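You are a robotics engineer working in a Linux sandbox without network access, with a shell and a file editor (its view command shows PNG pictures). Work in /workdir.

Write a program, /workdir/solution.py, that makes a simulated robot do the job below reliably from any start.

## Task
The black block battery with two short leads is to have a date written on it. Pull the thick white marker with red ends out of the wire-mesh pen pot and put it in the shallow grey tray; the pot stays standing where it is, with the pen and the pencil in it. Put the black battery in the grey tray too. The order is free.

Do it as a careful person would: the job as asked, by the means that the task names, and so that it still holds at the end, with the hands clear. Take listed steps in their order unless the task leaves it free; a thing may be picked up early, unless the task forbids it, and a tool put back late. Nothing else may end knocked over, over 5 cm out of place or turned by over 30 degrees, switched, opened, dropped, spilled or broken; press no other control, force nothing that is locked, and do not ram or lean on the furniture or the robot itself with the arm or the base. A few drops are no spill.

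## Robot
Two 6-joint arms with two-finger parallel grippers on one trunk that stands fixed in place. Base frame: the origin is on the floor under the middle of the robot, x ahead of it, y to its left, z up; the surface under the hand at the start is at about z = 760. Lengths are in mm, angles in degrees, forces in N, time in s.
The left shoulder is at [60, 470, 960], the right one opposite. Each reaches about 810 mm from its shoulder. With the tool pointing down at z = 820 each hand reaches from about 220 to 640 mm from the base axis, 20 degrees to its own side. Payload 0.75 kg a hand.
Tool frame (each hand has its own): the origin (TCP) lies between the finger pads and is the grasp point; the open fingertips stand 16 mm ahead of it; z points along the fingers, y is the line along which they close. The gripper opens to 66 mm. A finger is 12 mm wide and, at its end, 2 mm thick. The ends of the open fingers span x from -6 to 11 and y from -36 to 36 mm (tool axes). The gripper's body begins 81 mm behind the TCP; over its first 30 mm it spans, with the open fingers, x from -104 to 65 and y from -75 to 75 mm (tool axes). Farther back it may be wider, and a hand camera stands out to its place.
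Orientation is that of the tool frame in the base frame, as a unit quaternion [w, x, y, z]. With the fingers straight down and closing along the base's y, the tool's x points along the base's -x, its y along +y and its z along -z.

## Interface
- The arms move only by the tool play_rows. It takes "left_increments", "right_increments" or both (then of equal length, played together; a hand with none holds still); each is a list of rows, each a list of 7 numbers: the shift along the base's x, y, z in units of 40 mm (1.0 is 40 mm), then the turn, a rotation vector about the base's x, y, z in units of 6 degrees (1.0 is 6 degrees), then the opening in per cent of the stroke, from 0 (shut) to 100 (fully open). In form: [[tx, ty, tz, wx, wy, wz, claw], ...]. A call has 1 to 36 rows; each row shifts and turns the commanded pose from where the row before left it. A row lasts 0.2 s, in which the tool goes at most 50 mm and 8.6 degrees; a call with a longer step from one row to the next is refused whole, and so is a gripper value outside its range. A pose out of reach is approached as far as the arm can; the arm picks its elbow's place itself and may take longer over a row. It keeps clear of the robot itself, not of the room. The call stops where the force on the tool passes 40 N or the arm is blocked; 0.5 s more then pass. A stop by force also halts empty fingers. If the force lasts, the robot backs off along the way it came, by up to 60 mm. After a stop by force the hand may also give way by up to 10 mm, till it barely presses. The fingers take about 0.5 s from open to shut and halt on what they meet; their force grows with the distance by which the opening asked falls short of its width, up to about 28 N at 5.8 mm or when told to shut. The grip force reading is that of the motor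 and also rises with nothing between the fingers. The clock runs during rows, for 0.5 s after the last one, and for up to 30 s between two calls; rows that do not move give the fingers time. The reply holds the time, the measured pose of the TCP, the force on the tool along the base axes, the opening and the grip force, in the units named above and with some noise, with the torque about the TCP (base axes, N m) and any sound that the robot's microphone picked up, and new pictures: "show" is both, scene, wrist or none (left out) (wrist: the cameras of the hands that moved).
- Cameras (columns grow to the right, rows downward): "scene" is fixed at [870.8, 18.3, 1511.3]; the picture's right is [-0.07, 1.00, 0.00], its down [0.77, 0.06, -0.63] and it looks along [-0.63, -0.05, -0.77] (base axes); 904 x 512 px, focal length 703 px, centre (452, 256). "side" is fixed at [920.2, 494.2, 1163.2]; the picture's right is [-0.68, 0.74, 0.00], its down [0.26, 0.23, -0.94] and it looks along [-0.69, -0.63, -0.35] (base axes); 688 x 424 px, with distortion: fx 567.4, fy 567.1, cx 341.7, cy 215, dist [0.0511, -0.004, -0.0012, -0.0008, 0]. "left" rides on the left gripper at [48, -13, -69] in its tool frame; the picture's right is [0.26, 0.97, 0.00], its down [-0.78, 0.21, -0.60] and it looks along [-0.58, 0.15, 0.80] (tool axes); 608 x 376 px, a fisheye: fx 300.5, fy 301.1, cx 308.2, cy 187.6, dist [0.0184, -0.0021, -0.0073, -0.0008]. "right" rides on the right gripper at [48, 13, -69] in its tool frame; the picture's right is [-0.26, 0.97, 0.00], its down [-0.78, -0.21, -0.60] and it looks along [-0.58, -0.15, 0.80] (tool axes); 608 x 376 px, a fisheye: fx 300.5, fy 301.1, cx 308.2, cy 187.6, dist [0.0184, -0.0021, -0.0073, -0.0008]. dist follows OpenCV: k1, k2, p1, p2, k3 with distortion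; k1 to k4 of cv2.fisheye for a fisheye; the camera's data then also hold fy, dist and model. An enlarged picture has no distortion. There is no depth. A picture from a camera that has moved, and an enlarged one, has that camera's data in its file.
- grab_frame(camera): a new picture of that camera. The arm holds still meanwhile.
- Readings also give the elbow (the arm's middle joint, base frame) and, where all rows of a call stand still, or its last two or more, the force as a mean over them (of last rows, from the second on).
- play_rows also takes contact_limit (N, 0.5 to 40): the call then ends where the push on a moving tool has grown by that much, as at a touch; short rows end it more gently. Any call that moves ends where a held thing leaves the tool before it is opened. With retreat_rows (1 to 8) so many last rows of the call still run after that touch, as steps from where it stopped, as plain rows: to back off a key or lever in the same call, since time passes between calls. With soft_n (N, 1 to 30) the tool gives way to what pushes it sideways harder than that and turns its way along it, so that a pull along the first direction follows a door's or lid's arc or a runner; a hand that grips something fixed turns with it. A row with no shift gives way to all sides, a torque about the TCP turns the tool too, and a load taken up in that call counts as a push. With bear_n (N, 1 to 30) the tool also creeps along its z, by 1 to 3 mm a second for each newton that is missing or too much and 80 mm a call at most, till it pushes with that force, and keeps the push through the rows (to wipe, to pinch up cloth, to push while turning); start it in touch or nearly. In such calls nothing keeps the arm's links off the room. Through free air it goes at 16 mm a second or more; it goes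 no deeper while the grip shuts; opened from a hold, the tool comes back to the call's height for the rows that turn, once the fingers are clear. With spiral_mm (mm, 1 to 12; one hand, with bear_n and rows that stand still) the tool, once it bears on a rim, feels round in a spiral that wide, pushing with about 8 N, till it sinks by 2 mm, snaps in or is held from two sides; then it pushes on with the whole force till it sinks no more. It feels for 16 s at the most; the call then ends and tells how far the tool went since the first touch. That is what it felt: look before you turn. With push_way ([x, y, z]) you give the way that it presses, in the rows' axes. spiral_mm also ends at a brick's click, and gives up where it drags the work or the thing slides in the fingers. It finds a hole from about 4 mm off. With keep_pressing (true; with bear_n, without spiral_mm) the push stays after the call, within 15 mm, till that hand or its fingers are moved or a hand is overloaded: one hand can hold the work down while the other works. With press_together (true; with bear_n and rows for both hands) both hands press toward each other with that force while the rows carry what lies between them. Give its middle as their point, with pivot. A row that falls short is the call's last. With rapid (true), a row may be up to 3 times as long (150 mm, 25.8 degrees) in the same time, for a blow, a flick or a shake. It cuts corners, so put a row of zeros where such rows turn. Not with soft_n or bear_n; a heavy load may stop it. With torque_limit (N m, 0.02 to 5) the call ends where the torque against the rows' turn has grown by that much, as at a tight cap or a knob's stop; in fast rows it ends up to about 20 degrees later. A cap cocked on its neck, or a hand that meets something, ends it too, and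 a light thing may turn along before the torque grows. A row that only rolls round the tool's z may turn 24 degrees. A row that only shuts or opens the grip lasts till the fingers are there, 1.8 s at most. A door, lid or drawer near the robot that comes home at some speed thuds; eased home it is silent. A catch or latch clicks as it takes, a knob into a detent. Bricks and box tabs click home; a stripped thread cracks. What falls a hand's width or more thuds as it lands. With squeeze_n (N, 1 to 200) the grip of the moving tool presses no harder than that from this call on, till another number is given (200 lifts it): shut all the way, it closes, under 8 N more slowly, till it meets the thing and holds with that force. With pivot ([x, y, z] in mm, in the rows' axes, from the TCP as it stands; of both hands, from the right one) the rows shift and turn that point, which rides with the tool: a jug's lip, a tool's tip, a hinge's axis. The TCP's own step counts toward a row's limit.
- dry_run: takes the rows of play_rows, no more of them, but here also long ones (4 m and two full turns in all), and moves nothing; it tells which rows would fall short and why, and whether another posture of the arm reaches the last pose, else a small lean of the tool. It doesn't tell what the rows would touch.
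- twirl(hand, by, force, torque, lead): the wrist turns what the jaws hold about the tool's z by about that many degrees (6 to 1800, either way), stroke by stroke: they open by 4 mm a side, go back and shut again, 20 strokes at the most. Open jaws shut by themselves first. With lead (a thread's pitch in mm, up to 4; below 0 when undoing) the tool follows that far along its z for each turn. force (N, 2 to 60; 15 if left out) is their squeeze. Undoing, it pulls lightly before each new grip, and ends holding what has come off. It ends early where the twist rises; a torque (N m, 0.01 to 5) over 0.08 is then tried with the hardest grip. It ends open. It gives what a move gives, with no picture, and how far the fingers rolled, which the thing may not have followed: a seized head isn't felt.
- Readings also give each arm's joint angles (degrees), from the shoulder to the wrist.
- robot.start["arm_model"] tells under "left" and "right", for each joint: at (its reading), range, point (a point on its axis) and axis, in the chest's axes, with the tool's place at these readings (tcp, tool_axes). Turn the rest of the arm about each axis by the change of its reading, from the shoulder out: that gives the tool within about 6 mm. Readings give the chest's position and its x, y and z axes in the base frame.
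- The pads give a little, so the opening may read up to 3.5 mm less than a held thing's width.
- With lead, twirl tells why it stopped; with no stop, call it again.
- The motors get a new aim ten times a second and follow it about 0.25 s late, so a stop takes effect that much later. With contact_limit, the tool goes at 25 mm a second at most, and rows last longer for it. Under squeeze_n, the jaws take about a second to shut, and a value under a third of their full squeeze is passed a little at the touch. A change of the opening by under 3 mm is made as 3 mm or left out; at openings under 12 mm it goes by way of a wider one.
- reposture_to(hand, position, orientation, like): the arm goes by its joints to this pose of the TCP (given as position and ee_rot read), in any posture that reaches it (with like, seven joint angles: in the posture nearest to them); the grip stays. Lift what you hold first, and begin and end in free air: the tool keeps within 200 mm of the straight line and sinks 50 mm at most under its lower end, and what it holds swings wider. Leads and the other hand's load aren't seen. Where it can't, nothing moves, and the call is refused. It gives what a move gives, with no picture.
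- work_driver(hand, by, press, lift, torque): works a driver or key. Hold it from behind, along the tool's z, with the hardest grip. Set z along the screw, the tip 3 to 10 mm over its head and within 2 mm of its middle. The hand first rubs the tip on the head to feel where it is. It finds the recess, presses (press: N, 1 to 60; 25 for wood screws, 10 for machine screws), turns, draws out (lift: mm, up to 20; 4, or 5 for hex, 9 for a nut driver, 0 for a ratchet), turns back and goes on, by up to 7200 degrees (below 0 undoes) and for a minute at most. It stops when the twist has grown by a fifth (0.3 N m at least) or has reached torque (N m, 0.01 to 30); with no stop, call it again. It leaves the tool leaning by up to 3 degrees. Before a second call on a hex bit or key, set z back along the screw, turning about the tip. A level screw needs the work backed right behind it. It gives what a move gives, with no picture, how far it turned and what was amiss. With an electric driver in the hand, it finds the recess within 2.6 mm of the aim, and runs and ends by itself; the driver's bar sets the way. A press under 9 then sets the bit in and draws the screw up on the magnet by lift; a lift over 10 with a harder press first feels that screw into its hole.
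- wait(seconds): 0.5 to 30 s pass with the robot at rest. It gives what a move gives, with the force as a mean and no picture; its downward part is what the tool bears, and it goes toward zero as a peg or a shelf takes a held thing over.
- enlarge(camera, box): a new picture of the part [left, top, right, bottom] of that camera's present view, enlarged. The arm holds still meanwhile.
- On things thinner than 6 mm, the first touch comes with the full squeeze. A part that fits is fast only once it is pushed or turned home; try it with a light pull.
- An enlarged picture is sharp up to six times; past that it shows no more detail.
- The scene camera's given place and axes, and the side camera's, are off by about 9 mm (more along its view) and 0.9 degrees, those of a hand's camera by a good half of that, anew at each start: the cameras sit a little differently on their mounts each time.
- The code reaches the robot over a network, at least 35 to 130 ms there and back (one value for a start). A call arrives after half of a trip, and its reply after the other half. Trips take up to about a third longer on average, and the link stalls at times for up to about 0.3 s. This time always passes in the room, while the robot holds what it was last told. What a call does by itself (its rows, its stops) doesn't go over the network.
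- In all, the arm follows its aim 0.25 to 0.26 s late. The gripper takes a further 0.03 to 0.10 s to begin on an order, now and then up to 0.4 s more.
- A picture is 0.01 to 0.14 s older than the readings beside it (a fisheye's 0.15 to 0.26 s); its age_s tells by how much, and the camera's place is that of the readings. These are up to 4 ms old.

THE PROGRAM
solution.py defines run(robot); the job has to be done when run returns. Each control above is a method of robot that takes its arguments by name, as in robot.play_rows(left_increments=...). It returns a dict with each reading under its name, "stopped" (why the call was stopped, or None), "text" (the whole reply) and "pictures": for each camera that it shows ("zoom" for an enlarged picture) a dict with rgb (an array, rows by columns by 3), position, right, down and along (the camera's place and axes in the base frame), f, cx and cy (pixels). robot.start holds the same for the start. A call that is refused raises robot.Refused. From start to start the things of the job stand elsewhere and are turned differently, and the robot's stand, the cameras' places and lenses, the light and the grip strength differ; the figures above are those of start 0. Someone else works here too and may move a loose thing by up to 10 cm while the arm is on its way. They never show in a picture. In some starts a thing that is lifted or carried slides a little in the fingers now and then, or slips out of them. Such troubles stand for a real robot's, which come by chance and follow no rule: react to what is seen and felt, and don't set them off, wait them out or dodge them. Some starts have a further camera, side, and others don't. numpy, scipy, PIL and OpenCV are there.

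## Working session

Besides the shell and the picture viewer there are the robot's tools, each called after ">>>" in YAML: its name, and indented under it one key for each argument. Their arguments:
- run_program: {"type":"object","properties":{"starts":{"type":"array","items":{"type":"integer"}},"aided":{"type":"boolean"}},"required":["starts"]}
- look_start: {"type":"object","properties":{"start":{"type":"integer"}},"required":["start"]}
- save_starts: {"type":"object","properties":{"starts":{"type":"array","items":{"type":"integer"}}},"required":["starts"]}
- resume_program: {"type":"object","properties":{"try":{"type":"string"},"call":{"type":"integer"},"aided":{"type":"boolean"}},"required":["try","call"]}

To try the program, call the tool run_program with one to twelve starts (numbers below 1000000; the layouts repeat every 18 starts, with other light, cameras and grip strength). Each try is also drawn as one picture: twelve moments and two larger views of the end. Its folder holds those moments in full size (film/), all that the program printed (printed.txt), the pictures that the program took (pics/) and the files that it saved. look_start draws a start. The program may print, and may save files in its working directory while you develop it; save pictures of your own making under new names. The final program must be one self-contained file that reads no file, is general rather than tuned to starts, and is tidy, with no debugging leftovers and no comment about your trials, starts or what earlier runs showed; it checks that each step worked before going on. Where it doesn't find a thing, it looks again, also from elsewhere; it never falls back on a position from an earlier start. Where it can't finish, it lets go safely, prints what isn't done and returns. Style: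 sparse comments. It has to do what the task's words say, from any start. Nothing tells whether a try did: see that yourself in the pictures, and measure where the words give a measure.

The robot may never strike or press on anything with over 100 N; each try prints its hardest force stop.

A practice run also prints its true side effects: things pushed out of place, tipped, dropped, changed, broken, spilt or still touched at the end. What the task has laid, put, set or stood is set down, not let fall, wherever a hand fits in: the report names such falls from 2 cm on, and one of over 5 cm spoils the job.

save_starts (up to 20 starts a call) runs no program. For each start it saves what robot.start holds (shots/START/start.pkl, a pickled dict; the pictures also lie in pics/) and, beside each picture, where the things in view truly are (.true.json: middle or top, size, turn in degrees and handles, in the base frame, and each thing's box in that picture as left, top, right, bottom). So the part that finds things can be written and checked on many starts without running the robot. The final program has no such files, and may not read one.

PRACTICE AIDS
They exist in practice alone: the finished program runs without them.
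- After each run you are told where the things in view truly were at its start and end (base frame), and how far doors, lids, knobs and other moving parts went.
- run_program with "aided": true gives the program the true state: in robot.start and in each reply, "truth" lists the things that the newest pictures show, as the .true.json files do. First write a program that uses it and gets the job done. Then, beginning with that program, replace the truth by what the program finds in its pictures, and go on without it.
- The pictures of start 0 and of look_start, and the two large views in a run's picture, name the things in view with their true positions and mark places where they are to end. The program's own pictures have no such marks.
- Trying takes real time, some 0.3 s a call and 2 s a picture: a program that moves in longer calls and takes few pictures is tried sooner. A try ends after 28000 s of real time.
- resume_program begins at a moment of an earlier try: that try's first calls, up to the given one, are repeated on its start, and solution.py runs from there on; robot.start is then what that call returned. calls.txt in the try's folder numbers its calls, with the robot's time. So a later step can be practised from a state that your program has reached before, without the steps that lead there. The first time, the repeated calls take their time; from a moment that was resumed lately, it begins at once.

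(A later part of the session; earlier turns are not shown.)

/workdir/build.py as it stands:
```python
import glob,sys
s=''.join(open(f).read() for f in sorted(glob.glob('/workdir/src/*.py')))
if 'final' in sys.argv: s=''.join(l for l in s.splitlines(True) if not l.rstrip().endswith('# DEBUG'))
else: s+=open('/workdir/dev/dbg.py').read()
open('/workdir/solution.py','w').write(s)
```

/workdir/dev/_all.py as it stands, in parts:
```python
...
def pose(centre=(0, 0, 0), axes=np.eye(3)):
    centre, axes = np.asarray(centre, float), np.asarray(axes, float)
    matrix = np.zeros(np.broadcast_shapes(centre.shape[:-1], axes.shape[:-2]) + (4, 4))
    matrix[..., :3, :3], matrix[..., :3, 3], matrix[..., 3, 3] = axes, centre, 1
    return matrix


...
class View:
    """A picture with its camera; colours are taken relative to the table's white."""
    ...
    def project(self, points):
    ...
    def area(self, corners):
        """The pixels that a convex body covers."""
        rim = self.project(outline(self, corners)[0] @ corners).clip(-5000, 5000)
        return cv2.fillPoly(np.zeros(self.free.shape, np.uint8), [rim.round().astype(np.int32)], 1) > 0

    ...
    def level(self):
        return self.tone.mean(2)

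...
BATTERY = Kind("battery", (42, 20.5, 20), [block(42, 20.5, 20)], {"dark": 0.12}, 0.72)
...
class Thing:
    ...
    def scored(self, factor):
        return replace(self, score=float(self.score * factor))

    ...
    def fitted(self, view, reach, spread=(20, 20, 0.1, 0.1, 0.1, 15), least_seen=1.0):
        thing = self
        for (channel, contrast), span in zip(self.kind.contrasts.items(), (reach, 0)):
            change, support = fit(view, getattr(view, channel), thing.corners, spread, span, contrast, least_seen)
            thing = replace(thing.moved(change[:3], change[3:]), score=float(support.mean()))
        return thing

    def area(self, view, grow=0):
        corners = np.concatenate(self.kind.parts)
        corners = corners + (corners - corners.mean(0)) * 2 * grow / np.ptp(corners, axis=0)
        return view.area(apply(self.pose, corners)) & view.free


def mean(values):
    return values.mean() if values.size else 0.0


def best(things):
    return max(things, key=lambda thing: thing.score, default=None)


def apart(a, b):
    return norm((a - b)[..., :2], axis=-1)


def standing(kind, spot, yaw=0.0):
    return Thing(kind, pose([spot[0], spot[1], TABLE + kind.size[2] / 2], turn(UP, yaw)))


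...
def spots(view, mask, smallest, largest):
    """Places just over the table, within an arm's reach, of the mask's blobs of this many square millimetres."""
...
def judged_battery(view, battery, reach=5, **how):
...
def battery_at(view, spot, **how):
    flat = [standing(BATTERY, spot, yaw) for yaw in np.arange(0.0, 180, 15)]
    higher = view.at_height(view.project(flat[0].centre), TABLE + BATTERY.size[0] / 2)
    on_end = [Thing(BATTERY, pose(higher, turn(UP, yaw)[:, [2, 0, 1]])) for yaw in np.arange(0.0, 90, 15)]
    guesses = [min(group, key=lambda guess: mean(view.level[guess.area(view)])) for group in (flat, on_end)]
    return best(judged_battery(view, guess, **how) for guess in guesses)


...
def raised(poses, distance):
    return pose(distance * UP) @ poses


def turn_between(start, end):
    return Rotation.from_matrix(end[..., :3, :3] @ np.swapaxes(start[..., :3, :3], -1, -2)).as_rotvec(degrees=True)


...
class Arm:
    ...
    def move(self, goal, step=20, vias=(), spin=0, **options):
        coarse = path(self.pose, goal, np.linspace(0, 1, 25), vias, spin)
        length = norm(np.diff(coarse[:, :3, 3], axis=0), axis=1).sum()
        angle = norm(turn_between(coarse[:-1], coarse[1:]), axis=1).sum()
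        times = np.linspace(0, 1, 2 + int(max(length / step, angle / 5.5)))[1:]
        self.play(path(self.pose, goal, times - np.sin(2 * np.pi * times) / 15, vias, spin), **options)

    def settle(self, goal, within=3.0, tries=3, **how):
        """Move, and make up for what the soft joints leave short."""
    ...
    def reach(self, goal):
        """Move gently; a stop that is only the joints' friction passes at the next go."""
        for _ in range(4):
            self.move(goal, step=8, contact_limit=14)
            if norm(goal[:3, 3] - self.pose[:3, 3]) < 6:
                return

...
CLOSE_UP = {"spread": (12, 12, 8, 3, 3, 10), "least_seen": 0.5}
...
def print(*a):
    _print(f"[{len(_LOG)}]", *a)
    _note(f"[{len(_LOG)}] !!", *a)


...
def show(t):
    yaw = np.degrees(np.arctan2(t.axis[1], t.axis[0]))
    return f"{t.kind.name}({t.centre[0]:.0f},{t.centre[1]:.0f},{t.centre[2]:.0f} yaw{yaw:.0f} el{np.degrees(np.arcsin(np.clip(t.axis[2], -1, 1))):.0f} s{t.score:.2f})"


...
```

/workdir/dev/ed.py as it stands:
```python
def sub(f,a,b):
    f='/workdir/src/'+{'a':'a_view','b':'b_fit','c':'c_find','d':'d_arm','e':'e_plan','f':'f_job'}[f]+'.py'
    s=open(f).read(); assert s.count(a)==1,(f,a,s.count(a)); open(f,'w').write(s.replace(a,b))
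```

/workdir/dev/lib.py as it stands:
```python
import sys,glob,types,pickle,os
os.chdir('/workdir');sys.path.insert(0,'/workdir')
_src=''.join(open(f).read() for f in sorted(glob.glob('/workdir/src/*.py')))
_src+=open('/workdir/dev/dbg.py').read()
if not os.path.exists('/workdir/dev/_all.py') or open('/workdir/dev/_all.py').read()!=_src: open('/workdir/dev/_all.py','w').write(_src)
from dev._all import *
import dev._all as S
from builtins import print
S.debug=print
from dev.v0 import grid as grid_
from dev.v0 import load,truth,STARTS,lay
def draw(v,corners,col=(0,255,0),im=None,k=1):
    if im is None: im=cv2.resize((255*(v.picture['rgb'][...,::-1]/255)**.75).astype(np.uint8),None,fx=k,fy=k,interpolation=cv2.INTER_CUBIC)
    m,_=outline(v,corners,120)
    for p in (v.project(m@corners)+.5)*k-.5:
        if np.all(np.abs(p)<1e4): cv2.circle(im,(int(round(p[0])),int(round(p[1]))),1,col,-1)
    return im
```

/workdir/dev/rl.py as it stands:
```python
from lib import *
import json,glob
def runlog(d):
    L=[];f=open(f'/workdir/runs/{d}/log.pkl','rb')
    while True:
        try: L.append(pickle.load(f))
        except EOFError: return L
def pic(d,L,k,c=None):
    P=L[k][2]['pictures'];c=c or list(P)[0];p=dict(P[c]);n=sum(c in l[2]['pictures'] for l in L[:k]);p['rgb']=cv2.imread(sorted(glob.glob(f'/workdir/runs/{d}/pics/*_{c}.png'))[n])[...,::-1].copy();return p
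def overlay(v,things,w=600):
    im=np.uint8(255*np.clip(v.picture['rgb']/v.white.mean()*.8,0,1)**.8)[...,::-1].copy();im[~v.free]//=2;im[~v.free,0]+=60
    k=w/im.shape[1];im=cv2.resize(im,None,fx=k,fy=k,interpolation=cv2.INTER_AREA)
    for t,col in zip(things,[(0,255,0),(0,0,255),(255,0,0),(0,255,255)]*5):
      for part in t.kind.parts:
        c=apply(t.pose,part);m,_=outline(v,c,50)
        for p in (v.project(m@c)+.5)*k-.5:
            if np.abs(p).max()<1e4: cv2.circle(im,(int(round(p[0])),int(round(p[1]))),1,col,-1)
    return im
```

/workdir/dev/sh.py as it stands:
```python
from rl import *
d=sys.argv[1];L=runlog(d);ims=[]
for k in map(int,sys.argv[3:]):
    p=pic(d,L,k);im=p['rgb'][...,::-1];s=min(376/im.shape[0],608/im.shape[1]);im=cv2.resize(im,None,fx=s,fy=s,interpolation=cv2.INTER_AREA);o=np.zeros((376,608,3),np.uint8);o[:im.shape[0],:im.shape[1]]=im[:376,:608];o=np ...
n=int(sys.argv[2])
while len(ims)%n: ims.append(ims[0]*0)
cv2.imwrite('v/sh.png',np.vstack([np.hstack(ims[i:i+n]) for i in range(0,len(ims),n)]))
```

>>> run_program:
  starts: [1,3,7,8,9]
  aided: true

```text
start 1: the program ran to its end; ended at 287 s after 151 calls; force stops 1, the hardest at 40 N; side effects: none; picture: runs/013_start1/film.png
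truly, at the start (base frame, mm): marker pen middle [522.0, 17.0, 831.0], turned 17.0 degrees; parts tray top [451.0, 217.0, 764.0], turned -99.0 degrees; torch battery middle [449.0, -176.0, 770.0], turned 107.0 degrees; pen middle [519.0, -28.0, 835.0], turned 92.0 degrees; pencil middle [548.0, -16.0, 849.0], turned 151.0 degrees; parts tray middle [451.0, 217.0, 772.0], turned -99.0 degrees; pen pot middle [520.0, 0.0, 809.0], turned -90.0 degrees; treble knob middle [649.0, 152.0, 771.0], turned to 50.0 degrees (shut -135.0, open 135.0); stylus middle [620.0, -300.0, 764.0], turned 75.0 degrees; bass knob middle [654.0, 133.0, 771.0], turned to -0.0 degrees (shut -135.0, open 135.0); volume knob middle [658.0, 114.0, 771.0], turned to 70.0 degrees (shut 0.0, open 270.0); torch tail cap middle [670.0, 320.0, 844.0], turned -90.0 degrees; pocket torch switch middle [655.0, 320.0, 802.0], slid to -0.0 (shut 0.0, open 6.0); torch reflector middle [711.0, -157.0, 777.0], turned -58.0 degrees
truly, at the end (base frame, mm): marker pen middle [430.0, 215.0, 774.0], turned -105.0 degrees; parts tray top [458.0, 215.0, 764.0], turned -100.0 degrees; torch battery middle [469.0, 172.0, 774.0], turned 169.0 degrees; block battery middle [605.0, -479.0, 768.0], turned 82.0 degrees; stylus middle [620.0, -300.0, 764.0], turned 75.0 degrees
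truly, parts that move: treble knob turns from -135 (shut) to 135 (open) degrees: 50 at the start, 50 to 50 on the way, 50 at the end; bass knob turns from -135 (shut) to 135 (open) degrees: -0 at the start, -0 to -0 on the way, -0 at the end; volume knob turns from 0 (shut) to 270 (open) degrees: 70 at the start, 70 to 70 on the way, 70 at the end; pocket torch switch slides from 0 (shut) to 6 (open) mm: -0 at the start, -0 to -0 on the way, -0 at the end; cell tester sliding contact slides from 0 (shut) to 12 (open) mm: 0 at the start, 0 to 0 on the way, 0 at the end; red clip jaw turns from 0 (shut) to 14 (open) degrees: -0 at the start, -0 to -0 on the way, -0 at the end; small black clip jaw turns from 0 (shut) to 14 (open) degrees: -0 at the start, -0 to -0 on the way, -0 at the end; torch slide switch slides from 0 (shut) to 4 (open) mm: 0 at the start, 0 to 0 on the way, 0 at the end
[70] Trying again: the fingers did not get round the battery
[86] Trying again: the left arm was stopped on its way
[151] Both lie in the tray.

start 3: the program ran to its end; ended at 158 s after 89 calls; force stops 0; side effects: none; picture: runs/013_start3/film.png
truly, at the start (base frame, mm): marker pen middle [472.0, -33.0, 831.0], turned 17.0 degrees; parts tray top [383.0, 161.0, 764.0], turned -23.0 degrees; torch battery middle [482.0, -218.0, 770.0], turned 14.0 degrees; pen middle [469.0, -78.0, 835.0], turned 92.0 degrees; pencil middle [498.0, -66.0, 849.0], turned 151.0 degrees; pen pot middle [470.0, -50.0, 809.0], turned -90.0 degrees; parts tray middle [383.0, 161.0, 772.0], turned -23.0 degrees; torch tail cap middle [620.0, 270.0, 844.0], turned -90.0 degrees; treble knob middle [599.0, 102.0, 771.0], turned to 50.0 degrees (shut -135.0, open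 135.0); bass knob middle [604.0, 83.0, 771.0], turned to -0.0 degrees (shut -135.0, open 135.0); volume knob middle [608.0, 64.0, 771.0], turned to 70.0 degrees (shut 0.0, open 270.0); pocket torch middle [620.0, 270.0, 798.0], turned -90.0 degrees; torch reflector middle [661.0, -207.0, 777.0], turned -58.0 degrees; stylus middle [570.0, -350.0, 764.0], turned 75.0 degrees; phone middle [651.0, -13.0, 764.0], turned -78.0 degrees; amplifier middle [657.0, 95.0, 770.0], turned 103.0 degrees
truly, at the end (base frame, mm): marker pen middle [399.0, 187.0, 774.0], turned 151.0 degrees; parts tray top [386.0, 166.0, 764.0], turned -23.0 degrees; torch battery middle [379.0, 152.0, 774.0], turned 72.0 degrees; rechargeable cell middle [605.0, 542.0, 771.0], turned -91.0 degrees; rechargeable cell middle [605.0, 610.0, 771.0], turned -95.0 degrees; stylus middle [570.0, -350.0, 764.0], turned 75.0 degrees; block battery middle [555.0, -529.0, 768.0], turned 82.0 degrees; cell tester sliding contact middle [640.0, 445.0, 790.0], slid to 0.0 (shut 0.0, open 12.0); cell tray middle [635.0, 575.0, 767.0], turned -90.0 degrees; pen middle [469.0, -78.0, 835.0], turned 92.0 degrees; rechargeable cell middle [661.0, 542.0, 771.0], turned -83.0 degrees; pencil middle [498.0, -66.0, 849.0], turned 151.0 degrees; glass fuse middle [556.0, -610.0, 763.0], turned -75.0 degrees; rechargeable cell middle [661.0, 610.0, 771.0], turned -87.0 degrees; torch tail cap middle [620.0, 270.0, 844.0], turned -90.0 degrees; cell tester middle [660.0, 405.0, 776.0], turned -90.0 degrees
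truly, parts that move: treble knob turns from -135 (shut) to 135 (open) degrees: 50 at the start, 50 to 50 on the way, 50 at the end; bass knob turns from -135 (shut) to 135 (open) degrees: -0 at the start, -0 to -0 on the way, -0 at the end; volume knob turns from 0 (shut) to 270 (open) degrees: 70 at the start, 70 to 70 on the way, 70 at the end; red clip jaw turns from 0 (shut) to 14 (open) degrees: -0 at the start, -0 to -0 on the way, -0 at the end; torch slide switch slides from 0 (shut) to 4 (open) mm: 0 at the start, 0 to 0 on the way, 0 at the end; pocket torch switch slides from 0 (shut) to 6 (open) mm: -0 at the start, -0 to -0 on the way, -0 at the end; cell tester sliding contact slides from 0 (shut) to 12 (open) mm: 0 at the start, 0 to 0 on the way, 0 at the end
[16] Trying again: the battery has slipped out of the fingers
[28] Trying again: the battery is not before the fingers
[89] Both lie in the tray.

start 7: the program ran to its end; ended at 164 s after 93 calls; force stops 0; side effects: none; picture: runs/013_start7/film.png
truly, at the start (base frame, mm): marker pen middle [472.0, 66.0, 831.0], turned 17.0 degrees; parts tray top [434.0, 201.0, 764.0], turned 176.0 degrees; torch battery middle [481.0, -175.0, 770.0], turned 175.0 degrees; pen middle [469.0, 22.0, 835.0], turned 92.0 degrees; pencil middle [498.0, 34.0, 849.0], turned 151.0 degrees; pen pot middle [470.0, 50.0, 809.0], turned -90.0 degrees; parts tray middle [434.0, 201.0, 772.0], turned 176.0 degrees; torch tail cap middle [620.0, 370.0, 844.0], turned -90.0 degrees; treble knob middle [599.0, 202.0, 771.0], turned to 50.0 degrees (shut -135.0, open 135.0); stylus middle [570.0, -251.0, 764.0], turned 75.0 degrees; bass knob middle [604.0, 183.0, 771.0], turned to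 -0.0 degrees (shut -135.0, open 135.0); volume knob middle [608.0, 164.0, 771.0], turned to 70.0 degrees (shut 0.0, open 270.0); pocket torch switch middle [605.0, 370.0, 802.0], slid to -0.0 (shut 0.0, open 6.0); torch reflector middle [661.0, -107.0, 777.0], turned -58.0 degrees; pocket torch middle [620.0, 370.0, 798.0], turned -90.0 degrees; amplifier middle [657.0, 195.0, 770.0], turned 102.0 degrees
truly, at the end (base frame, mm): marker pen middle [437.0, 229.0, 773.0], turned 172.0 degrees; parts tray top [434.0, 207.0, 764.0], turned 176.0 degrees; torch battery middle [404.0, 193.0, 774.0], turned 90.0 degrees; block battery middle [555.0, -429.0, 768.0], turned 82.0 degrees; torch tail cap middle [620.0, 370.0, 844.0], turned -90.0 degrees; pocket torch switch middle [605.0, 370.0, 802.0], slid to -0.0 (shut 0.0, open 6.0); cell tester sliding contact middle [640.0, 545.0, 790.0], slid to 0.0 (shut 0.0, open 12.0); rechargeable cell middle [605.0, 642.0, 771.0], turned -91.0 degrees; stylus middle [570.0, -251.0, 764.0], turned 75.0 degrees; red probe middle [612.0, -466.0, 765.0], turned 90.0 degrees; pocket torch middle [620.0, 370.0, 798.0], turned -90.0 degrees; cell tester middle [660.0, 505.0, 776.0], turned -90.0 degrees; parts tray middle [434.0, 207.0, 772.0], turned 176.0 degrees
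truly, parts that move: treble knob turns from -135 (shut) to 135 (open) degrees: 50 at the start, 50 to 50 on the way, 50 at the end; bass knob turns from -135 (shut) to 135 (open) degrees: -0 at the start, -0 to -0 on the way, -0 at the end; volume knob turns from 0 (shut) to 270 (open) degrees: 70 at the start, 70 to 70 on the way, 70 at the end; pocket torch switch slides from 0 (shut) to 6 (open) mm: -0 at the start, -0 to -0 on the way, -0 at the end; red clip jaw turns from 0 (shut) to 14 (open) degrees: -0 at the start, -0 to -0 on the way, -0 at the end; small black clip jaw turns from 0 (shut) to 14 (open) degrees: -0 at the start, -0 to -0 on the way, -0 at the end; cell tester sliding contact slides from 0 (shut) to 12 (open) mm: 0 at the start, 0 to 0 on the way, 0 at the end
[93] Both lie in the tray.

start 8: the program ran to its end; ended at 170 s after 100 calls; force stops 0; side effects: none; picture: runs/013_start8/film.png
truly, at the start (base frame, mm): marker pen middle [472.0, -84.0, 831.0], turned 17.0 degrees; parts tray top [393.0, 167.0, 764.0], turned 136.0 degrees; torch battery middle [383.0, -154.0, 770.0], turned -136.0 degrees; parts tray middle [393.0, 167.0, 772.0], turned 136.0 degrees; torch tail cap middle [620.0, 220.0, 844.0], turned -90.0 degrees; pen middle [469.0, -128.0, 835.0], turned 92.0 degrees; pencil middle [498.0, -116.0, 849.0], turned 151.0 degrees; pocket torch switch middle [605.0, 220.0, 802.0], slid to -0.0 (shut 0.0, open 6.0); pocket torch middle [620.0, 220.0, 798.0], turned -90.0 degrees; pen pot middle [470.0, -100.0, 809.0], turned -90.0 degrees; treble knob middle [599.0, 52.0, 771.0], turned to 50.0 degrees (shut -135.0, open 135.0); bass knob middle [604.0, 33.0, 771.0], turned to -0.0 degrees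 (shut -135.0, open 135.0); volume knob middle [608.0, 14.0, 771.0], turned to 70.0 degrees (shut 0.0, open 270.0); amplifier middle [657.0, 45.0, 770.0], turned 102.0 degrees; cell tester sliding contact middle [640.0, 395.0, 790.0], slid to 0.0 (shut 0.0, open 12.0); cell tester middle [660.0, 355.0, 776.0], turned -90.0 degrees
truly, at the end (base frame, mm): marker pen middle [396.0, 175.0, 774.0], turned 112.0 degrees; parts tray top [387.0, 166.0, 764.0], turned 136.0 degrees; torch battery middle [343.0, 183.0, 774.0], turned 49.0 degrees; sponge middle [420.0, 600.0, 776.0]; stylus middle [570.0, -401.0, 764.0], turned 75.0 degrees; block battery middle [555.0, -579.0, 768.0], turned 82.0 degrees; rechargeable cell middle [605.0, 560.0, 771.0], turned -95.0 degrees; rechargeable cell middle [605.0, 492.0, 771.0], turned -91.0 degrees; pen middle [469.0, -128.0, 835.0], turned 92.0 degrees; cell tray middle [635.0, 525.0, 767.0], turned -90.0 degrees; pencil middle [498.0, -116.0, 849.0], turned 151.0 degrees; cell tester sliding contact middle [640.0, 395.0, 790.0], slid to 0.0 (shut 0.0, open 12.0); circuit board middle [655.0, -495.0, 767.0], turned -84.0 degrees; red probe middle [612.0, -616.0, 765.0], turned 90.0 degrees
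truly, parts that move: pocket torch switch slides from 0 (shut) to 6 (open) mm: -0 at the start, -0 to -0 on the way, -0 at the end; treble knob turns from -135 (shut) to 135 (open) degrees: 50 at the start, 50 to 50 on the way, 50 at the end; bass knob turns from -135 (shut) to 135 (open) degrees: -0 at the start, -0 to -0 on the way, -0 at the end; volume knob turns from 0 (shut) to 270 (open) degrees: 70 at the start, 70 to 70 on the way, 70 at the end; cell tester sliding contact slides from 0 (shut) to 12 (open) mm: 0 at the start, 0 to 0 on the way, 0 at the end; red clip jaw turns from 0 (shut) to 14 (open) degrees: -0 at the start, -0 to -0 on the way, -0 at the end
[100] Both lie in the tray.

start 9: the program ran to its end; ended at 117 s after 61 calls; force stops 0; side effects: none; picture: runs/013_start9/film.png
truly, at the start (base frame, mm): marker pen middle [499.0, 664.0, 831.0], turned 62.0 degrees; parts tray top [272.0, 757.0, 764.0], turned 97.0 degrees; torch battery middle [661.0, 472.0, 770.0], turned 98.0 degrees; pen middle [528.0, 630.0, 835.0], turned 137.0 degrees; pencil middle [540.0, 659.0, 849.0], turned -164.0 degrees; pen pot middle [509.0, 651.0, 809.0], turned -45.0 degrees; parts tray middle [272.0, 757.0, 772.0], turned 97.0 degrees
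truly, at the end (base frame, mm): marker pen middle [294.0, 760.0, 774.0], turned -76.0 degrees; parts tray top [266.0, 754.0, 764.0], turned 98.0 degrees; torch battery middle [249.0, 747.0, 774.0], turned 4.0 degrees; pen middle [528.0, 630.0, 835.0], turned 137.0 degrees; pencil middle [540.0, 659.0, 849.0], turned -164.0 degrees
truly, parts that move: red clip jaw turns from 0 (shut) to 14 (open) degrees: -0 at the start, -0 to -0 on the way, -0 at the end; volume knob turns from 0 (shut) to 270 (open) degrees: 70 at the start, 70 to 70 on the way, 70 at the end; bass knob turns from -135 (shut) to 135 (open) degrees: -0 at the start, -0 to -0 on the way, -0 at the end; treble knob turns from -135 (shut) to 135 (open) degrees: 50 at the start, 50 to 50 on the way, 50 at the end; pocket torch switch slides from 0 (shut) to 6 (open) mm: -0 at the start, -0 to -0 on the way, -0 at the end; cell tester sliding contact slides from 0 (shut) to 12 (open) mm: 0 at the start, 0 to 0 on the way, 0 at the end
[61] Both lie in the tray.
```

```bash
cd /workdir && awk '/^\[4[0-9]\] plan/{f=1} /^\[9[0-9]\]/{f=0} f' runs/013_start1/trace.txt | grep -v seek | cut -c1-150 | sed -n '1,200p' | awk 'NR<=200' | grep -v "^\[.*seen side" | head -110
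```

```text
[49] plan left cost 2 11 tray [366.  -5. 780.] z [ 0.03 -0.14 -0.99] y [0.97 0.23 0.  ]
[49] travel left [  61.  720. 1032.] [359.  24. 887.] 771.0 ([[210.0, 372.0, 960.0]], 0)
   [50] t98.0 left at [358.6  31.5 883.1] err [-0.5  7.3 -4. ] [-0.2  0.   0.9] F [-10.0, 17.1, -1.4] w 66.0 sl 75.0 
[51] plan left cost 2 3 tray [359.  -4. 791.] z [ 0.03 -0.14 -0.99] y [0.98 0.22 0.  ]
   [52] t102.1 left at [355.6   5.  864.8] err [-0.8 -0.8 -0.7] [ 0.1  0.2 -0.5] F [-11.3, 16.5, -0.3] w 47.9 sl 64.0 
   [53] t103.2 left at [356.7  -0.6 835.3] err [-0.8 -1.7  4.5] [-0.2 -0.4 -0.1] F [2.7, -1.9, 4.9] w 47.9 sl 66.0 
   [54] t104.2 left at [355.3  -0.4 831.4] err [-2.2 -1.5  0.6] [-0.3 -0.1 -0.2] F [2.3, -4.1, 4.9] w 47.9 sl 67.0 
[55] track battery(359,-6,774 yaw-148 el87 s0.52) [ 0.9 -3.1 -6.6] [ 1.4 -2.2 -0.1]
[55] miss [-1.1  2.7 47.1]
   [56] t106.4 left at [354.5   1.6 822.9] err [-5.1  9.  31.7] [ 0.5  0.7 -0.1] F [6.4, -11.7, -2.1] w 47.9 sl 66.0 stopped in row 3 (left hand): TOU
   [57] t107.6 left at [355.6   0.9 824.4] err [-4.   8.3 33.2] [0.5 0.5 0.1] F [1.9, -2.4, 0.0] w 47.9 sl 65.0 stopped in row 3 (left hand): TOUCH li
   [58] t108.7 left at [355.9   0.3 823.6] err [-3.7  7.7 32.4] [0.4 0.5 0.1] F [-0.2, -1.2, -1.5] w 47.9 sl 65.0 stopped in row 2 (left hand): TOUCH 
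   [59] t110.0 left at [356.9   0.3 820.6] err [-2.7  7.7 29.4] [0.5 0.4 0.1] F [1.3, -2.7, -2.1] w 47.9 sl 65.0 stopped in row 3 (left hand): TOUCH l
[60] track battery(360,-9,777 yaw141 el88 s0.49) [ 0.8 -3.1 -3.6] [-1.3 -1.7 -1.1]
[60] miss [-7.1  1.2 34.2]
   [61] t112.3 left at [357.1  -0.7 812.3] err [-3.2  9.9 21.1] [0.3 0.3 1. ] F [9.3, -14.0, -5.3] w 47.9 sl 66.0 stopped in row 3 (left hand): TOUCH 
   [62] t113.7 left at [358.1  -1.5 810.7] err [-2.2  9.1 19.5] [0.4 0.1 0.4] F [7.6, -13.1, 0.6] w 47.9 sl 64.0 stopped in row 3 (left hand): TOUCH l
   [63] t114.9 left at [358.7  -2.9 809. ] err [-1.6  7.7 17.8] [ 0.1 -0.1 -0. ] F [6.7, -10.4, -1.6] w 47.9 sl 64.0 stopped in row 2 (left hand): TOU
   [64] t116.1 left at [359.2  -3.8 808.1] err [-1.1  6.8 16.9] [ 0.1 -0.1 -0. ] F [3.4, -4.8, -0.6] w 47.9 sl 63.0 stopped in row 2 (left hand): TOUC
[65] track battery(360,-11,779 yaw90 el87 s0.47) [ 0.1 -1.9 -1.8] [-3.4 -0.  -1.1]
[65] miss [-6.  -0.6 19.7]
   [66] t118.0 left at [359.1  -5.1 807.4] err [-1.3  7.3 16.2] [-0.2 -0.3  0.8] F [6.2, -9.5, -2.2] w 47.9 sl 64.0 stopped in row 2 (left hand): TOUC
   [67] t119.2 left at [359.9  -7.2 807.6] err [-0.5  5.2 16.4] [-0.5 -0.3  0.4] F [5.1, -7.2, -1.6] w 47.9 sl 62.0 stopped in row 2 (left hand): TOUC
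   [68] t120.4 left at [359.3  -7.4 805.4] err [-1.1  5.  14.2] [-0.2  0.   0.5] F [-0.8, 1.0, -0.9] w 47.9 sl 61.0 stopped in row 3 (left hand): TOUC
   [69] t121.6 left at [359.9  -8.6 804.4] err [-0.5  3.8 13.2] [-0.2  0.2  0.2] F [7.1, -10.8, -1.2] w 47.9 sl 60.0 stopped in row 2 (left hand): TOU
[70] track battery(360,-11,782 yaw85 el86 s0.45) [-0.5  0.2  0.7] [-4.   0.3 -0.5]
[70] miss [-3.6 -0.9 11.9]
[70] !! Trying again: the fingers did not get round the battery
   [71] t123.5 left at [357.6  -4.4 802.4] err [-2.2  2.5 -8.2] [ 0.8  0.8 -0. ] F [-3.3, 4.1, -4.4] w 63.9 sl 60.0 
   [72] t125.5 left at [355.3  -0.9 884.8] err [-1.8 -2.  -7.4] [ 0.7  0.5 -0.3] F [-0.8, -0.1, -8.8] w 63.9 sl 49.0 
[72] travel left [355.  -1. 885.] [  60.  720. 1030.] 793.0 ([[208.0, 360.0, 957.0]], 0)
   [73] t132.6 left at [  66.2  711.3 1057.1] err [ 6.2 -8.8 27. ] [ 2.   1.5 -0.3] F [1.1, -8.2, -3.2] w 63.9 sl 43.0 
[76] seen scene tray(455,212,772 yaw82 el-0 s0.97) pot(526,-4,809 yaw-0 el0 s0.86) marker(528,12,833 yaw-161 el90 s0.67) battery(366,-4,770 yaw103 el-
[76] plan left cost 2 11 tray [366.  -5. 780.] z [ 0.03 -0.14 -0.99] y [0.97 0.23 0.  ]
[76] travel left [  66.  711. 1057.] [359.  24. 887.] 766.0 ([[213.0, 368.0, 972.0]], 0)
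   [77] t141.7 left at [355.9  32.2 885.1] err [-3.2  8.  -2. ] [-0.2  0.3  0.8] F [-9.7, 15.2, 0.0] w 63.9 sl 75.0 
[78] plan left cost 2 3 tray [360.  -9. 791.] z [ 0.03 -0.14 -0.99] y [0.97 0.23 0.  ]
   [79] t145.6 left at [358.3   2.  864.5] err [ 1.2  1.3 -1. ] [-0.3  0.1 -0.6] F [-11.0, 18.2, -0.2] w 47.9 sl 62.0 
   [80] t146.8 left at [358.9  -3.  828.1] err [ 0.7  1.  -2.8] [ 0.6  0.5 -0.1] F [-10.3, 15.7, 3.2] w 47.9 sl 60.0 
[81] track battery(359,-6,782 yaw-115 el87 s0.50) [0.1 2.  0.7] [ 2.3 -1.1 -0.6]
[81] miss [ 0.3 -0.2 36.2]
   [82] t149.8 left at [361.1 -11.4 796.4] err [ 1.5 -4.   5.2] [-0.8 -0.7  0.5] F [2.9, -2.2, 5.3] w 47.9 sl 61.0 
   [83] t150.8 left at [360.4 -10.5 794.8] err [ 0.8 -3.1  3.6] [-0.4 -0.6 -0.2] F [0.3, -0.9, 5.4] w 47.9 sl 61.0 
[84] track battery(360,-10,777 yaw136 el87 s0.42) [ 1.1 -4.  -3.9] [-2.1 -2.2 -1.5]
[84] miss [ 0.2 -0.   7.6]
   [85] t152.6 left at [360.6 -10.2 798.8] err [-0.1  1.2  7.6] [-0.3 -0.   0.6] F [-11.0, 16.3, 12.3] w 47.9 sl 59.0 
   [86] t153.7 left at [360.9 -10.3 798.8] err [0.2 1.1 7.6] [0.1 0.3 0.6] F [-0.5, 0.9, 3.2] w 47.6 sl 57.0 stopped in row 2 (left hand): the force o
[86] !! Trying again: the left arm was stopped on its way
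   [87] t154.8 left at [359.1  -8.8 799.4] err [-1.8  1.5 -7.4] [0.5 0.3 0.1] F [-1.3, 1.7, -3.3] w 63.6 sl 57.0 
   [88] t156.8 left at [357.2  -4.4 880. ] err [-1.  -1.3 -9.2] [ 0.8  0.6 -0.2] F [-0.9, 0.6, -7.4] w 63.6 sl 47.0 
[88] travel left [357.  -4. 880.] [  60.  720. 1030.] 797.0 ([[209.0, 358.0, 955.0]], 0)
   [89] t163.8 left at [  66.4  710.5 1056.4] err [ 6.4 -9.6 26.3] [ 2.1  1.3 -0.6] F [0.3, -9.3, -4.3] w 63.6 sl 43.0 
```

```bash
cd /workdir && sed -n '/^\[10\] track/,/^\[2[89]\] !!/p' runs/013_start3/trace.txt | cut -c1-170 | head -40; grep -h above runs/013_*/trace.txt | tr '\n' ' '
```

```text
[10] track battery(481,-228,770 yaw16 el0 s0.72) [-0.6  1.6 -0.1] [3.3 0.5 0.5]
[10] miss [ 0.2  3.3 38.7]
   [11] t19.1 right at [ 481.7 -228.8  779.1] err [-1.7 -1.5  0.1] [-0.4  0.5 -0. ] F [-3.0, -3.4, 5.6] w 48.1 sl 87.0 
[12] track battery(482,-227,772 yaw16 el-0 s0.68) [0.6 1.2 2.4] [ 0.3  0.4 -0.1]
[12] miss [-2.9  1.9 -2.4]
   [13] t21.2 right at [ 482.3 -228.5  776.3] err [ 0.6  0.3 -0.3] [ 0.2 -0.1 -0.1] F [3.1, -0.6, 7.0] w 20.9 sl 86.0 
[13] width 20.9
      TRUE torch battery [ 474. -223.  794.] yaw 14.0 tilt 2
   [14] t22.6 right at [ 474.1 -232.4  800.4] err [ -8.2  -3.9 -20.9] [-1.   2.2  0. ] F [-2.0, -2.2, -8.1] w 20.9 sl 94.0 
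      TRUE torch battery [ 484. -218.  799.] yaw 14.0 tilt 4
   [15] t23.7 right at [ 483.4 -226.8  820.5] err [ 1.1  1.7 -0.8] [-0.1  0.1  0. ] F [-3.5, -2.0, -9.6] w 20.9 sl 99.0 
[15] travel right [ 483. -227.  821.] [348.  14. 826.] 797.0 ([[256.0, -186.0, 824.0]], 0)
      TRUE torch battery [310.  24. 770.] yaw 125.0 tilt 180
   [16] t28.1 right at [355.5  13.1 843.3] err [ 7.4 -1.1 16.8] [ 2.1 -0.6 -0.3] F [3.5, 5.7, 0.5] w 0.0 sl 35.0 stopped in row 17 (right hand): the held thing left the t
[16] !! Trying again: the battery has slipped out of the fingers
   [17] t29.3 right at [353.3  10.6 844. ] err [-2.2 -2.5 -7.3] [-0.6  0.6  0. ] F [-5.0, -6.1, -3.6] w 15.9 sl 35.0 
   [18] t31.2 right at [354.9  11.5 925.4] err [ 1.6  2.1 -8.6] [-0.8  0.5  0.1] F [-4.3, -5.7, -9.4] w 15.9 sl 13.0 
[18] travel right [355.  12. 925.] [ 302. -405. 1030.] 433.0 ([[328.0, -197.0, 978.0]], 0)
   [19] t35.2 right at [ 306.7 -401.  1054.9] err [ 4.9  4.5 24.7] [ 0.4 -2.7 -0.1] F [10.9, 5.6, 4.7] w 15.9 sl 78.0 
[22] seen scene tray(373,172,773 yaw156 el-0 s0.71) pot(455,-43,809 yaw-0 el0 s0.78) marker(458,-29,832 yaw-30 el90 s0.69) battery(292,22,770 yaw123 el0 s0.91)
[22] plan left cost 0 6 tray [293.  20. 779.] z [ 0.  0. -1.] y [0.84 0.55 0.  ]
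[22] travel left [ 300.  534. 1034.] [285.  33. 889.] 522.0 ([[292.0, 283.0, 962.0]], 0)
   [23] t43.2 left at [287.8  38.5 886.7] err [ 2.8  5.9 -2.3] [-0.3 -0.1  0.6] F [-7.4, 16.4, -0.7] w 66.0 sl 68.0 
[24] mount left [ 2.  -0.7 -1.4] 0.62
[24] seek battery(233,37,769 yaw56 el-0 s0.00) battery(504,155,769 yaw62 el-0 s0.22) battery(678,-223,768 yaw129 el0 s0.05) battery(314,129,770 yaw157 el0 s0.00) battery(
[24] plan left cost 0 4 tray [314.  12. 779.] z [ 0.  0. -1.] y [0.83 0.56 0.  ]
   [25] t46.8 left at [310.1  10.4 854.3] err [-4.3 -2.1  0.3] [-0.2 -0.1 -0.4] F [-9.8, 19.4, 0.3] w 48.0 sl 69.0 
      TRUE torch battery [357. -49. 770.] yaw 125.0 tilt 180
   [26] t47.9 left at [315.6   9.9 823.4] err [ 1.2 -2.6  4.4] [-0.1 -0.1 -0.3] F [1.0, -2.2, 5.7] w 48.0 sl 69.0 
   [27] t48.8 left at [314.1  12.7 817.4] err [-0.3  0.2 -1.6] [ 0.1 -0.1 -0.3] F [1.6, -4.0, 5.4] w 48.0 sl 69.0 
[28] track battery(315,21,770 yaw118 el0 s0.00) [ 2.4  6.3 -0.5] [-0.   0.2 -5.7]
[28] !! Trying again: the battery is not before the fingers
[43] above 1.5 [113] above 13.1 [143] above 1.7 [51] above 8.0 [80] above 5.6 [25] above 1.1 [48] above 3.2 [82] above 3.5 [26] above 2.3 [61] above 7.1 [91] above -4.9 [21] above 10.4 [54] above 2.3 
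```

```bash
cd /workdir && grep -e "TRUE torch" runs/013_start1/trace.txt | sed -n '8,16p'; grep -e "^\[51\] seek" -e "^\[78\] seek" runs/013_start1/trace.txt | tr ')' '\n' | grep -v "s0.[0-2]"; sed -n '/^\[9[0-9]\] plan/,/^\[113\]/p' runs/013_start1/trace.txt | grep -v '^   ' | grep -v seek | cut -c1-150;  cd dev; python sh.py 013_start1 2 51 55 78 84
```

```text
      TRUE torch battery [349.   7. 771.] yaw 107.0 tilt 3
      TRUE torch battery [347.   7. 770.] yaw 104.0 tilt 0
      TRUE torch battery [345.  10. 793.] yaw 105.0 tilt 2
      TRUE torch battery [348.   5. 815.] yaw 105.0 tilt 1
      TRUE torch battery [425.  91. 881.] yaw -45.0 tilt 45
      TRUE torch battery [458. 176. 826.] yaw 173.0 tilt 8
      TRUE torch battery [455. 178. 817.] yaw 172.0 tilt 10
      TRUE torch battery [461. 177. 818.] yaw 169.0 tilt 10
      TRUE torch battery [462. 177. 807.] yaw 169.0 tilt 10
 battery(679,105,779 yaw78 el90 s0.37
 battery(656,46,768 yaw10 el0 s0.32
 battery(358,-3,771 yaw91 el90 s0.58
 battery(504,21,770 yaw31 el-0 s0.35
 battery(685,104,770 yaw-5 el-0 s0.49

 battery(354,13,786 yaw37 el90 s0.34
 battery(359,-8,785 yaw97 el90 s0.56
 battery(524,15,770 yaw52 el0 s0.34
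 battery(744,103,772 yaw2 el-0 s0.45
 battery(618,-549,771 yaw32 el0 s0.30

[92] plan left cost 7 12 tray [364.   2. 780.] z [ 0.09 -0.4  -0.91] y [-0.97 -0.23  0.  ]
[92] travel left [  66.  710. 1056.] [357.  32. 886.] 758.0 ([[212.0, 371.0, 971.0]], 0)
[95] plan left cost 7 11 tray [355.   3. 780.] z [ 0.09 -0.4  -0.91] y [-0.98 -0.22  0.  ]
[99] track battery(356,-1,779 yaw102 el-0 s0.93) [-0.5  2.   9.4] [ 0.3 -2.3 -0.2]
[99] miss [ 1.1 -1.4 28.9]
[101] track battery(356,-1,769 yaw102 el-0 s0.95) [-0.5 -0.6 -0.7] [-0.3 -0.8  0. ]
[101] miss [0.5 2.7 3.6]
[102] width 20.7
[104] travel left [356.   4. 828.] [458. 185. 837.] 542.0 ([[407.0, 94.0, 892.0]], 360)
[108] tray tray(451,215,769 yaw79 el-0 s0.83) [ 6.   0.1 -3.4] [-0.2 -0.3 -2.9]
[108] goal [462. 184. 787.] [469. 183. 774.] z [ 0.4  -0.09 -0.91] 26.0
[113] above 13.1
```

View /workdir/v/sh.png

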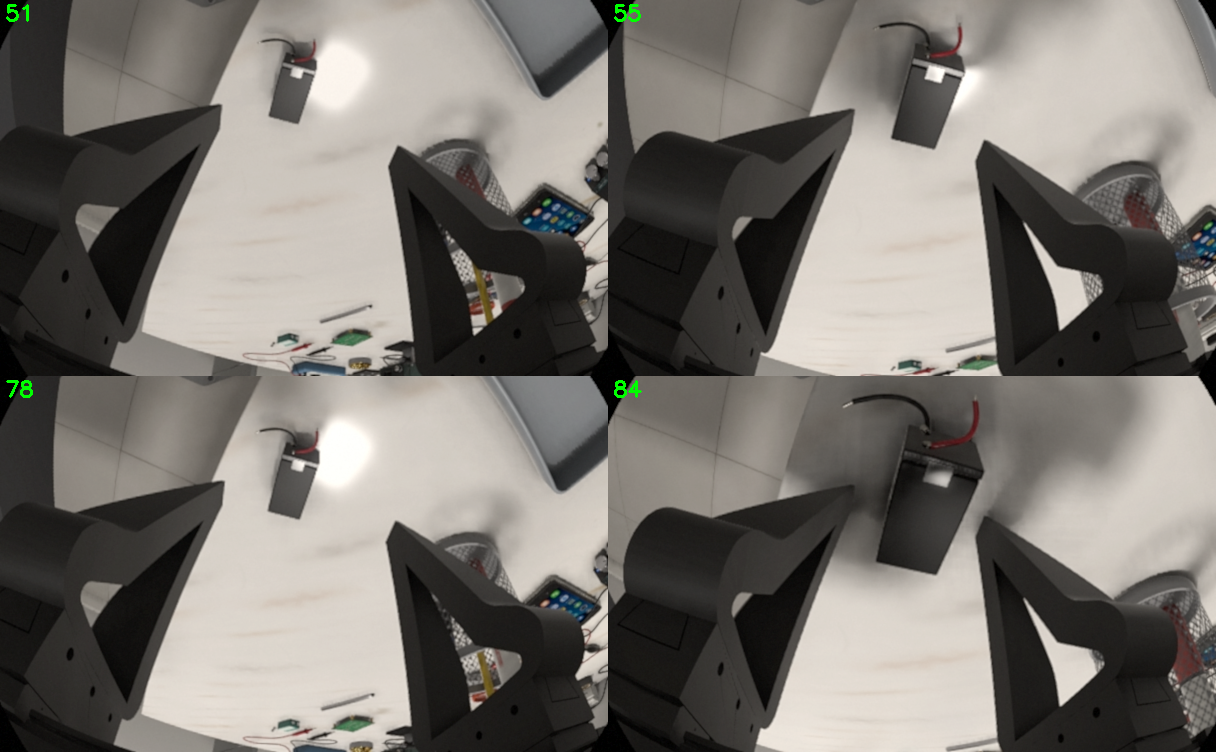

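```bash
cd /workdir/dev && cat > t5.py <<'E'
from rl import *
d='013_start1';L=runlog(d);ims=[]
for k in (51,78):
    h=View(pic(d,L,k));print(h.white)
    for limit in (0.25,0.45):
      for spot in spots(h,h.level<limit,400,2200):
        if apart(spot,np.array([360,-5,0]))<40:
            flat=[standing(BATTERY,spot,yaw) for yaw in np.arange(0.0,180,15)]
            g=min(flat,key=lambda g:mean(h.level[g.area(h)]));f=g.fitted(h,5,**CLOSE_UP);j=judged_battery(h,g,**CLOSE_UP);j2=judged_battery(h,j,**CLOSE_UP);u=battery_at(h,spot,**CLOSE_UP)
            print(limit,spot.round(),show(g),show(f),show(j),show(j2),show(u),np.percentile(h.level[j.area(h,-2)],[10,50,90]))
            o=overlay(h,[g,j,u],1824);p=(h.project(g.centre)*3).astype(int);ims.append(o[max(0,p[1]-200):max(0,p[1]-200)+400,p[0]-150:p[0]+150])
cv2.imwrite('v/t2.png',np.hstack(ims))
E
python t5.py
```

```text
[197.22585 188.91199 178.95613]
0.45 [359.  -5. 770.] battery(359,-5,770 yaw105 el0 s0.00) battery(358,1,768 yaw103 el0 s0.81) battery(358,1,768 yaw103 el0 s0.59) battery(358,1,768 yaw103 el0 s0.59) battery(360,-7,763 yaw99 el87 s0.59) [0.22752017 0.33201769 0.56023484]
[213.20763 204.36487 193.60062]
0.45 [359.  -5. 770.] battery(359,-5,770 yaw105 el0 s0.00) battery(357,1,767 yaw103 el0 s0.79) battery(357,1,767 yaw103 el0 s0.57) battery(358,1,767 yaw103 el0 s0.57) battery(357,1,767 yaw103 el0 s0.57) [0.21053075 0.30408362 0.54772661]
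```

View /workdir/v/t2.png

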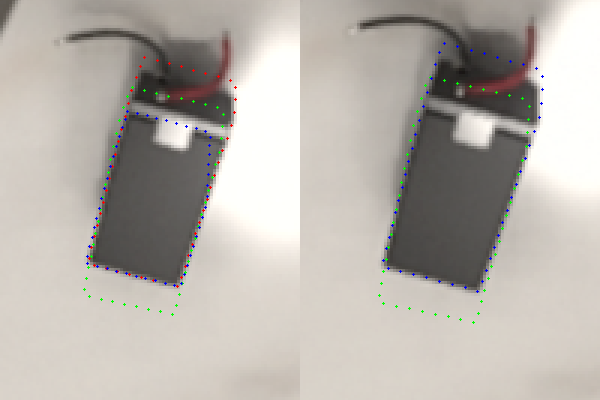

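```bash
cd /workdir && sed -n '/^\[108\] tray/,/^\[115\]/p' runs/013_start1/trace.txt | cut -c1-150; cat runs/013_*/trace.txt | grep -o 'F \[[^]]*\]' | tr -d 'F[],' | awk '{print $3}' | sort -n | tail -8 | tr '\n' ' '; echo;  sed -n '/^\[[0-9]*\] goal/,/above/p' runs/013_start9/trace.txt | cut -c1-150 | head -16; cd dev; python sh.py 013_start1 2 101 108
```

```text
[108] tray tray(451,215,769 yaw79 el-0 s0.83) [ 6.   0.1 -3.4] [-0.2 -0.3 -2.9]
[108] goal [462. 184. 787.] [469. 183. 774.] z [ 0.4  -0.09 -0.91] 26.0
      TRUE torch battery [461. 177. 818.] yaw 169.0 tilt 10
   [109] t201.8 left at [462.8 184.3 841.8] err [ 0.7  0.1 12.6] [-0.7 -0.6  0.1] F [-9.9, 7.5, 2.8] w 20.7 sl 35.0 
      TRUE torch battery [462. 177. 807.] yaw 169.0 tilt 10
   [110] t202.7 left at [464.1 183.8 830.9] err [ 2.  -0.4  1.7] [-0.4 -0.5 -0.4] F [-5.6, 1.8, 3.5] w 20.7 sl 35.0 
      TRUE torch battery [462. 176. 786.] yaw 170.0 tilt 10
   [111] t204.1 left at [463.9 182.9 809.6] err [ 1.8 -1.3  2.4] [-0.2 -0.1  0.3] F [-0.7, 2.1, 4.7] w 20.7 sl 32.0 
      TRUE torch battery [463. 174. 776.] yaw 170.0 tilt 4
   [112] t207.6 left at [464.1 180.9 800.3] err [ 0.2 -2.  -9.3] [-0.2 -0.3 -0.2] F [-6.8, 5.9, 8.7] w 20.7 sl 29.0 
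   [113] t211.2 left at [464.5 180.6 800.3] err [ 0.4 -0.3  0. ] [ 0.  -0.  -0.1] F [-8.2, 5.4, 6.8] w 20.7 sl 29.0 
[113] above 13.1
      TRUE torch battery [464. 173. 774.] yaw 170.0 tilt 0
   [114] t212.3 left at [463.  181.4 799. ] err [-1.5  0.8 -9.3] [0.3 0.6 0.2] F [2.7, -2.7, -2.0] w 34.7 sl 30.0 
   [115] t214.3 left at [444.3 187.8 875.3] err [ -0.5   2.2 -11.7] [1.  1.1 0.1] F [1.2, -1.2, -7.8] w 34.7 sl 33.0 
[115] travel left [444. 188. 875.] [  60.  720. 1030.] 675.0 ([[252.0, 454.0, 953.0]], -360)
9.5 9.5 9.7 9.8 9.8 10.1 10.5 12.3 
[17] goal [250. 736. 789.] [254. 734. 774.] z [-0.27 -0.15 -0.95] 35.0
      TRUE torch battery [257. 749. 808.] yaw 0.0 tilt 16
   [18] t33.3 left at [248.6 737.  830.2] err [-1.5  0.8 -0.4] [ 0.  -0.   0.2] F [0.0, 2.4, 5.8] w 20.9 sl 36.0 
      TRUE torch battery [259. 749. 786.] yaw 0.0 tilt 16
   [19] t34.9 left at [250.9 737.4 808.3] err [ 0.8  1.2 -0.3] [-0.1 -0.1  0.4] F [1.1, 1.9, 4.9] w 20.9 sl 35.0 
      TRUE torch battery [260. 749. 777.] yaw 0.0 tilt 16
   [20] t38.5 left at [251.2 737.2 799. ] err [ 0.3 -0.2 -9.3] [ 0.2 -0.  -0.1] F [1.5, 2.4, 8.6] w 20.9 sl 35.0 
   [21] t42.1 left at [251.1 737.1 799. ] err [-0.1 -0.1  0. ] [0. 0. 0.] F [-0.7, 0.6, 8.6] w 20.9 sl 35.0 
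[21] above 10.4
[50] goal [290. 809. 781.] [305. 761. 776.] z [ 0.12 -0.39 -0.91] 66.0
      TRUE marker pen [297. 766. 810.] yaw -76.0 tilt 126
   [51] t97.0 left at [289.3 812.5 825.4] err [-0.8  3.1  2. ] [ 0.4 -0.1  0.2] F [0.7, 3.7, 5.2] w 15.5 sl 66.0 
      TRUE marker pen [296. 762. 786.] yaw -76.0 tilt 126
   [52] t98.5 left at [289.3 808.6 800.7] err [-0.8 -0.8 -0.7] [ 0.1 -0.2  0.3] F [-0.3, 0.1, 4.8] w 15.5 sl 66.0 
      TRUE marker pen [297. 761. 776.] yaw -76.0 tilt 126
   [53] t102.2 left at [289.9 808.9 783.8] err [  0.6   0.3 -16.9] [ 0.  -0.2 -0.1] F [-2.2, 0.4, 10.1] w 15.5 sl 66.0 
```

View /workdir/v/sh.png

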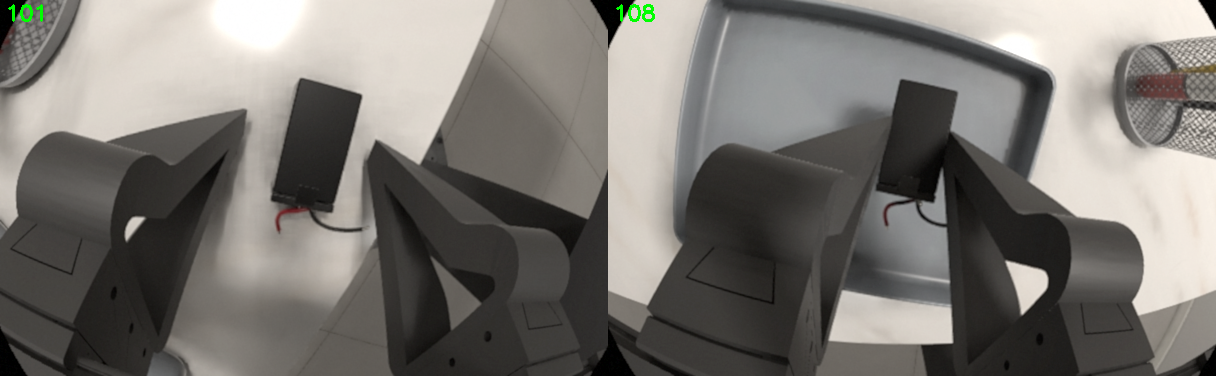

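```bash
cd /workdir/dev && python - <<'E'
from ed import sub
sub('c','''    return battery.scored(mean(black[body]) ** 2 * np.clip((alone - 0.4) / 0.35, 0, 1)
                          * (0.9 + 0.1 * lead) * (1 - 0.2 * battery.upright))''','''    return battery.scored(min(1.0, mean(black[body]) / 0.85) ** 2 * np.clip((alone - 0.4) / 0.35, 0, 1)
                          * (0.9 + 0.1 * lead) * (1 - 0.2 * battery.upright))''')
sub('c','''    return best(judged_battery(view, guess, **how) for guess in guesses)
''','''    return max((judged_battery(view, guess, **how) for guess in guesses), key=lambda guess: guess.score - 0.1 * guess.upright)
''')
sub('d','''    def reach(self, goal):
        """Move gently; a stop that is only the joints' friction passes at the next go."""
        for _ in range(4):
            self.move(goal, step=8, contact_limit=14)
            if norm(goal[:3, 3] - self.pose[:3, 3]) < 6:
                return

''','')
sub('d','''        self.stopped, self.pictures''','''        self.leaning = reply[self.side + "_force"][2] > 11
        self.stopped, self.pictures''')
sub('d','''            if norm(goal[:3, 3] - self.pose[:3, 3]) < within and norm(turn_between(goal, self.pose)) < within + 1:
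                return
''','''            there = norm(goal[:3, 3] - self.pose[:3, 3]) < within and norm(turn_between(goal, self.pose)) < within + 1
            if there or self.leaning:
                break
''')
sub('d','self.settle(raised(goal, 20), 5, 2, step=8)','self.settle(raised(goal, 26), 5, 2, step=8)')
sub('d','goal[2, 3] < 14','goal[2, 3] < 18')
sub('f','''            if (np.abs(miss) < (5, 4.5, 4.5)).all() or attempt == 3:
                break
            if norm(miss) > 12:
                arm.reach(goal)
            else:
                arm.settle(goal, 3)
''','''            if (np.abs(miss) < (5, 4.5, 4.5)).all() or arm.leaning or attempt == 3:
                break
            arm.settle(goal, 3.5, step=8)
''')
E
cd .. && python build.py && OMP_NUM_THREADS=1 python dev/e1.py bat 2>/dev/null
```

```text
bat scene good [0.16 0.37 0.74 0.89 0.98 1.   1.  ] bad [0.31 0.46 0.61 0.65] err [12.75 24.61 41.74] yaw [ 0.73  2.26 32.17] t [0.85 1.82]
    [(8, 0.65, 0.3, 13), (69, 0.16, 0.31, 31), (87, 0.18, 0.44, -27), (89, 0.39, 0.21, 32), (96, 0.37, 0.46, 12)]
bat side good [0.   0.   0.71 0.9  1.   1.   1.  ] bad [0.49 0.65 0.82 0.9 ] err [12.27 27.14 51.71] yaw [ 1.26 13.63 45.18] t [0.64 1.29]
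    [(9, 0.89, 0.53, 11), (14, 0.72, 0.29, 15), (18, 0.84, 0.73, 1), (20, 0.8, 0.56, -22), (26, 0.77, 0.66, 3), (32, 0.71, 0.68, 39), (34, 0.53, 0.32, 33), (40, 0.64, 0.61, 11), (47, 0.81, 0.27, -10), (56, 0.9, 0.81, 18), (57, 0.62, 0.65, 42), (63, 0.7, 0.52, 17), (70, 0.52, 0.23, 45), (76, 0.61, 0.75, 35), (78, 0.84, 0.73, 13), (81, 0.0, 0.9, 0), (84, 0.85, 0.51, -23), (85, 0.63, 0.49, 5), (91, 0.0, 0.62, 0), (94, 0.9, 0.78, -4), (106, 0.0, 0.29, 0), (117, 0.9, 0.63, 9), (153, 0.86, 0.35, 25), (189, 0.83, 0.57, 32), (900003, 0.0, 0.49, 0)]
```

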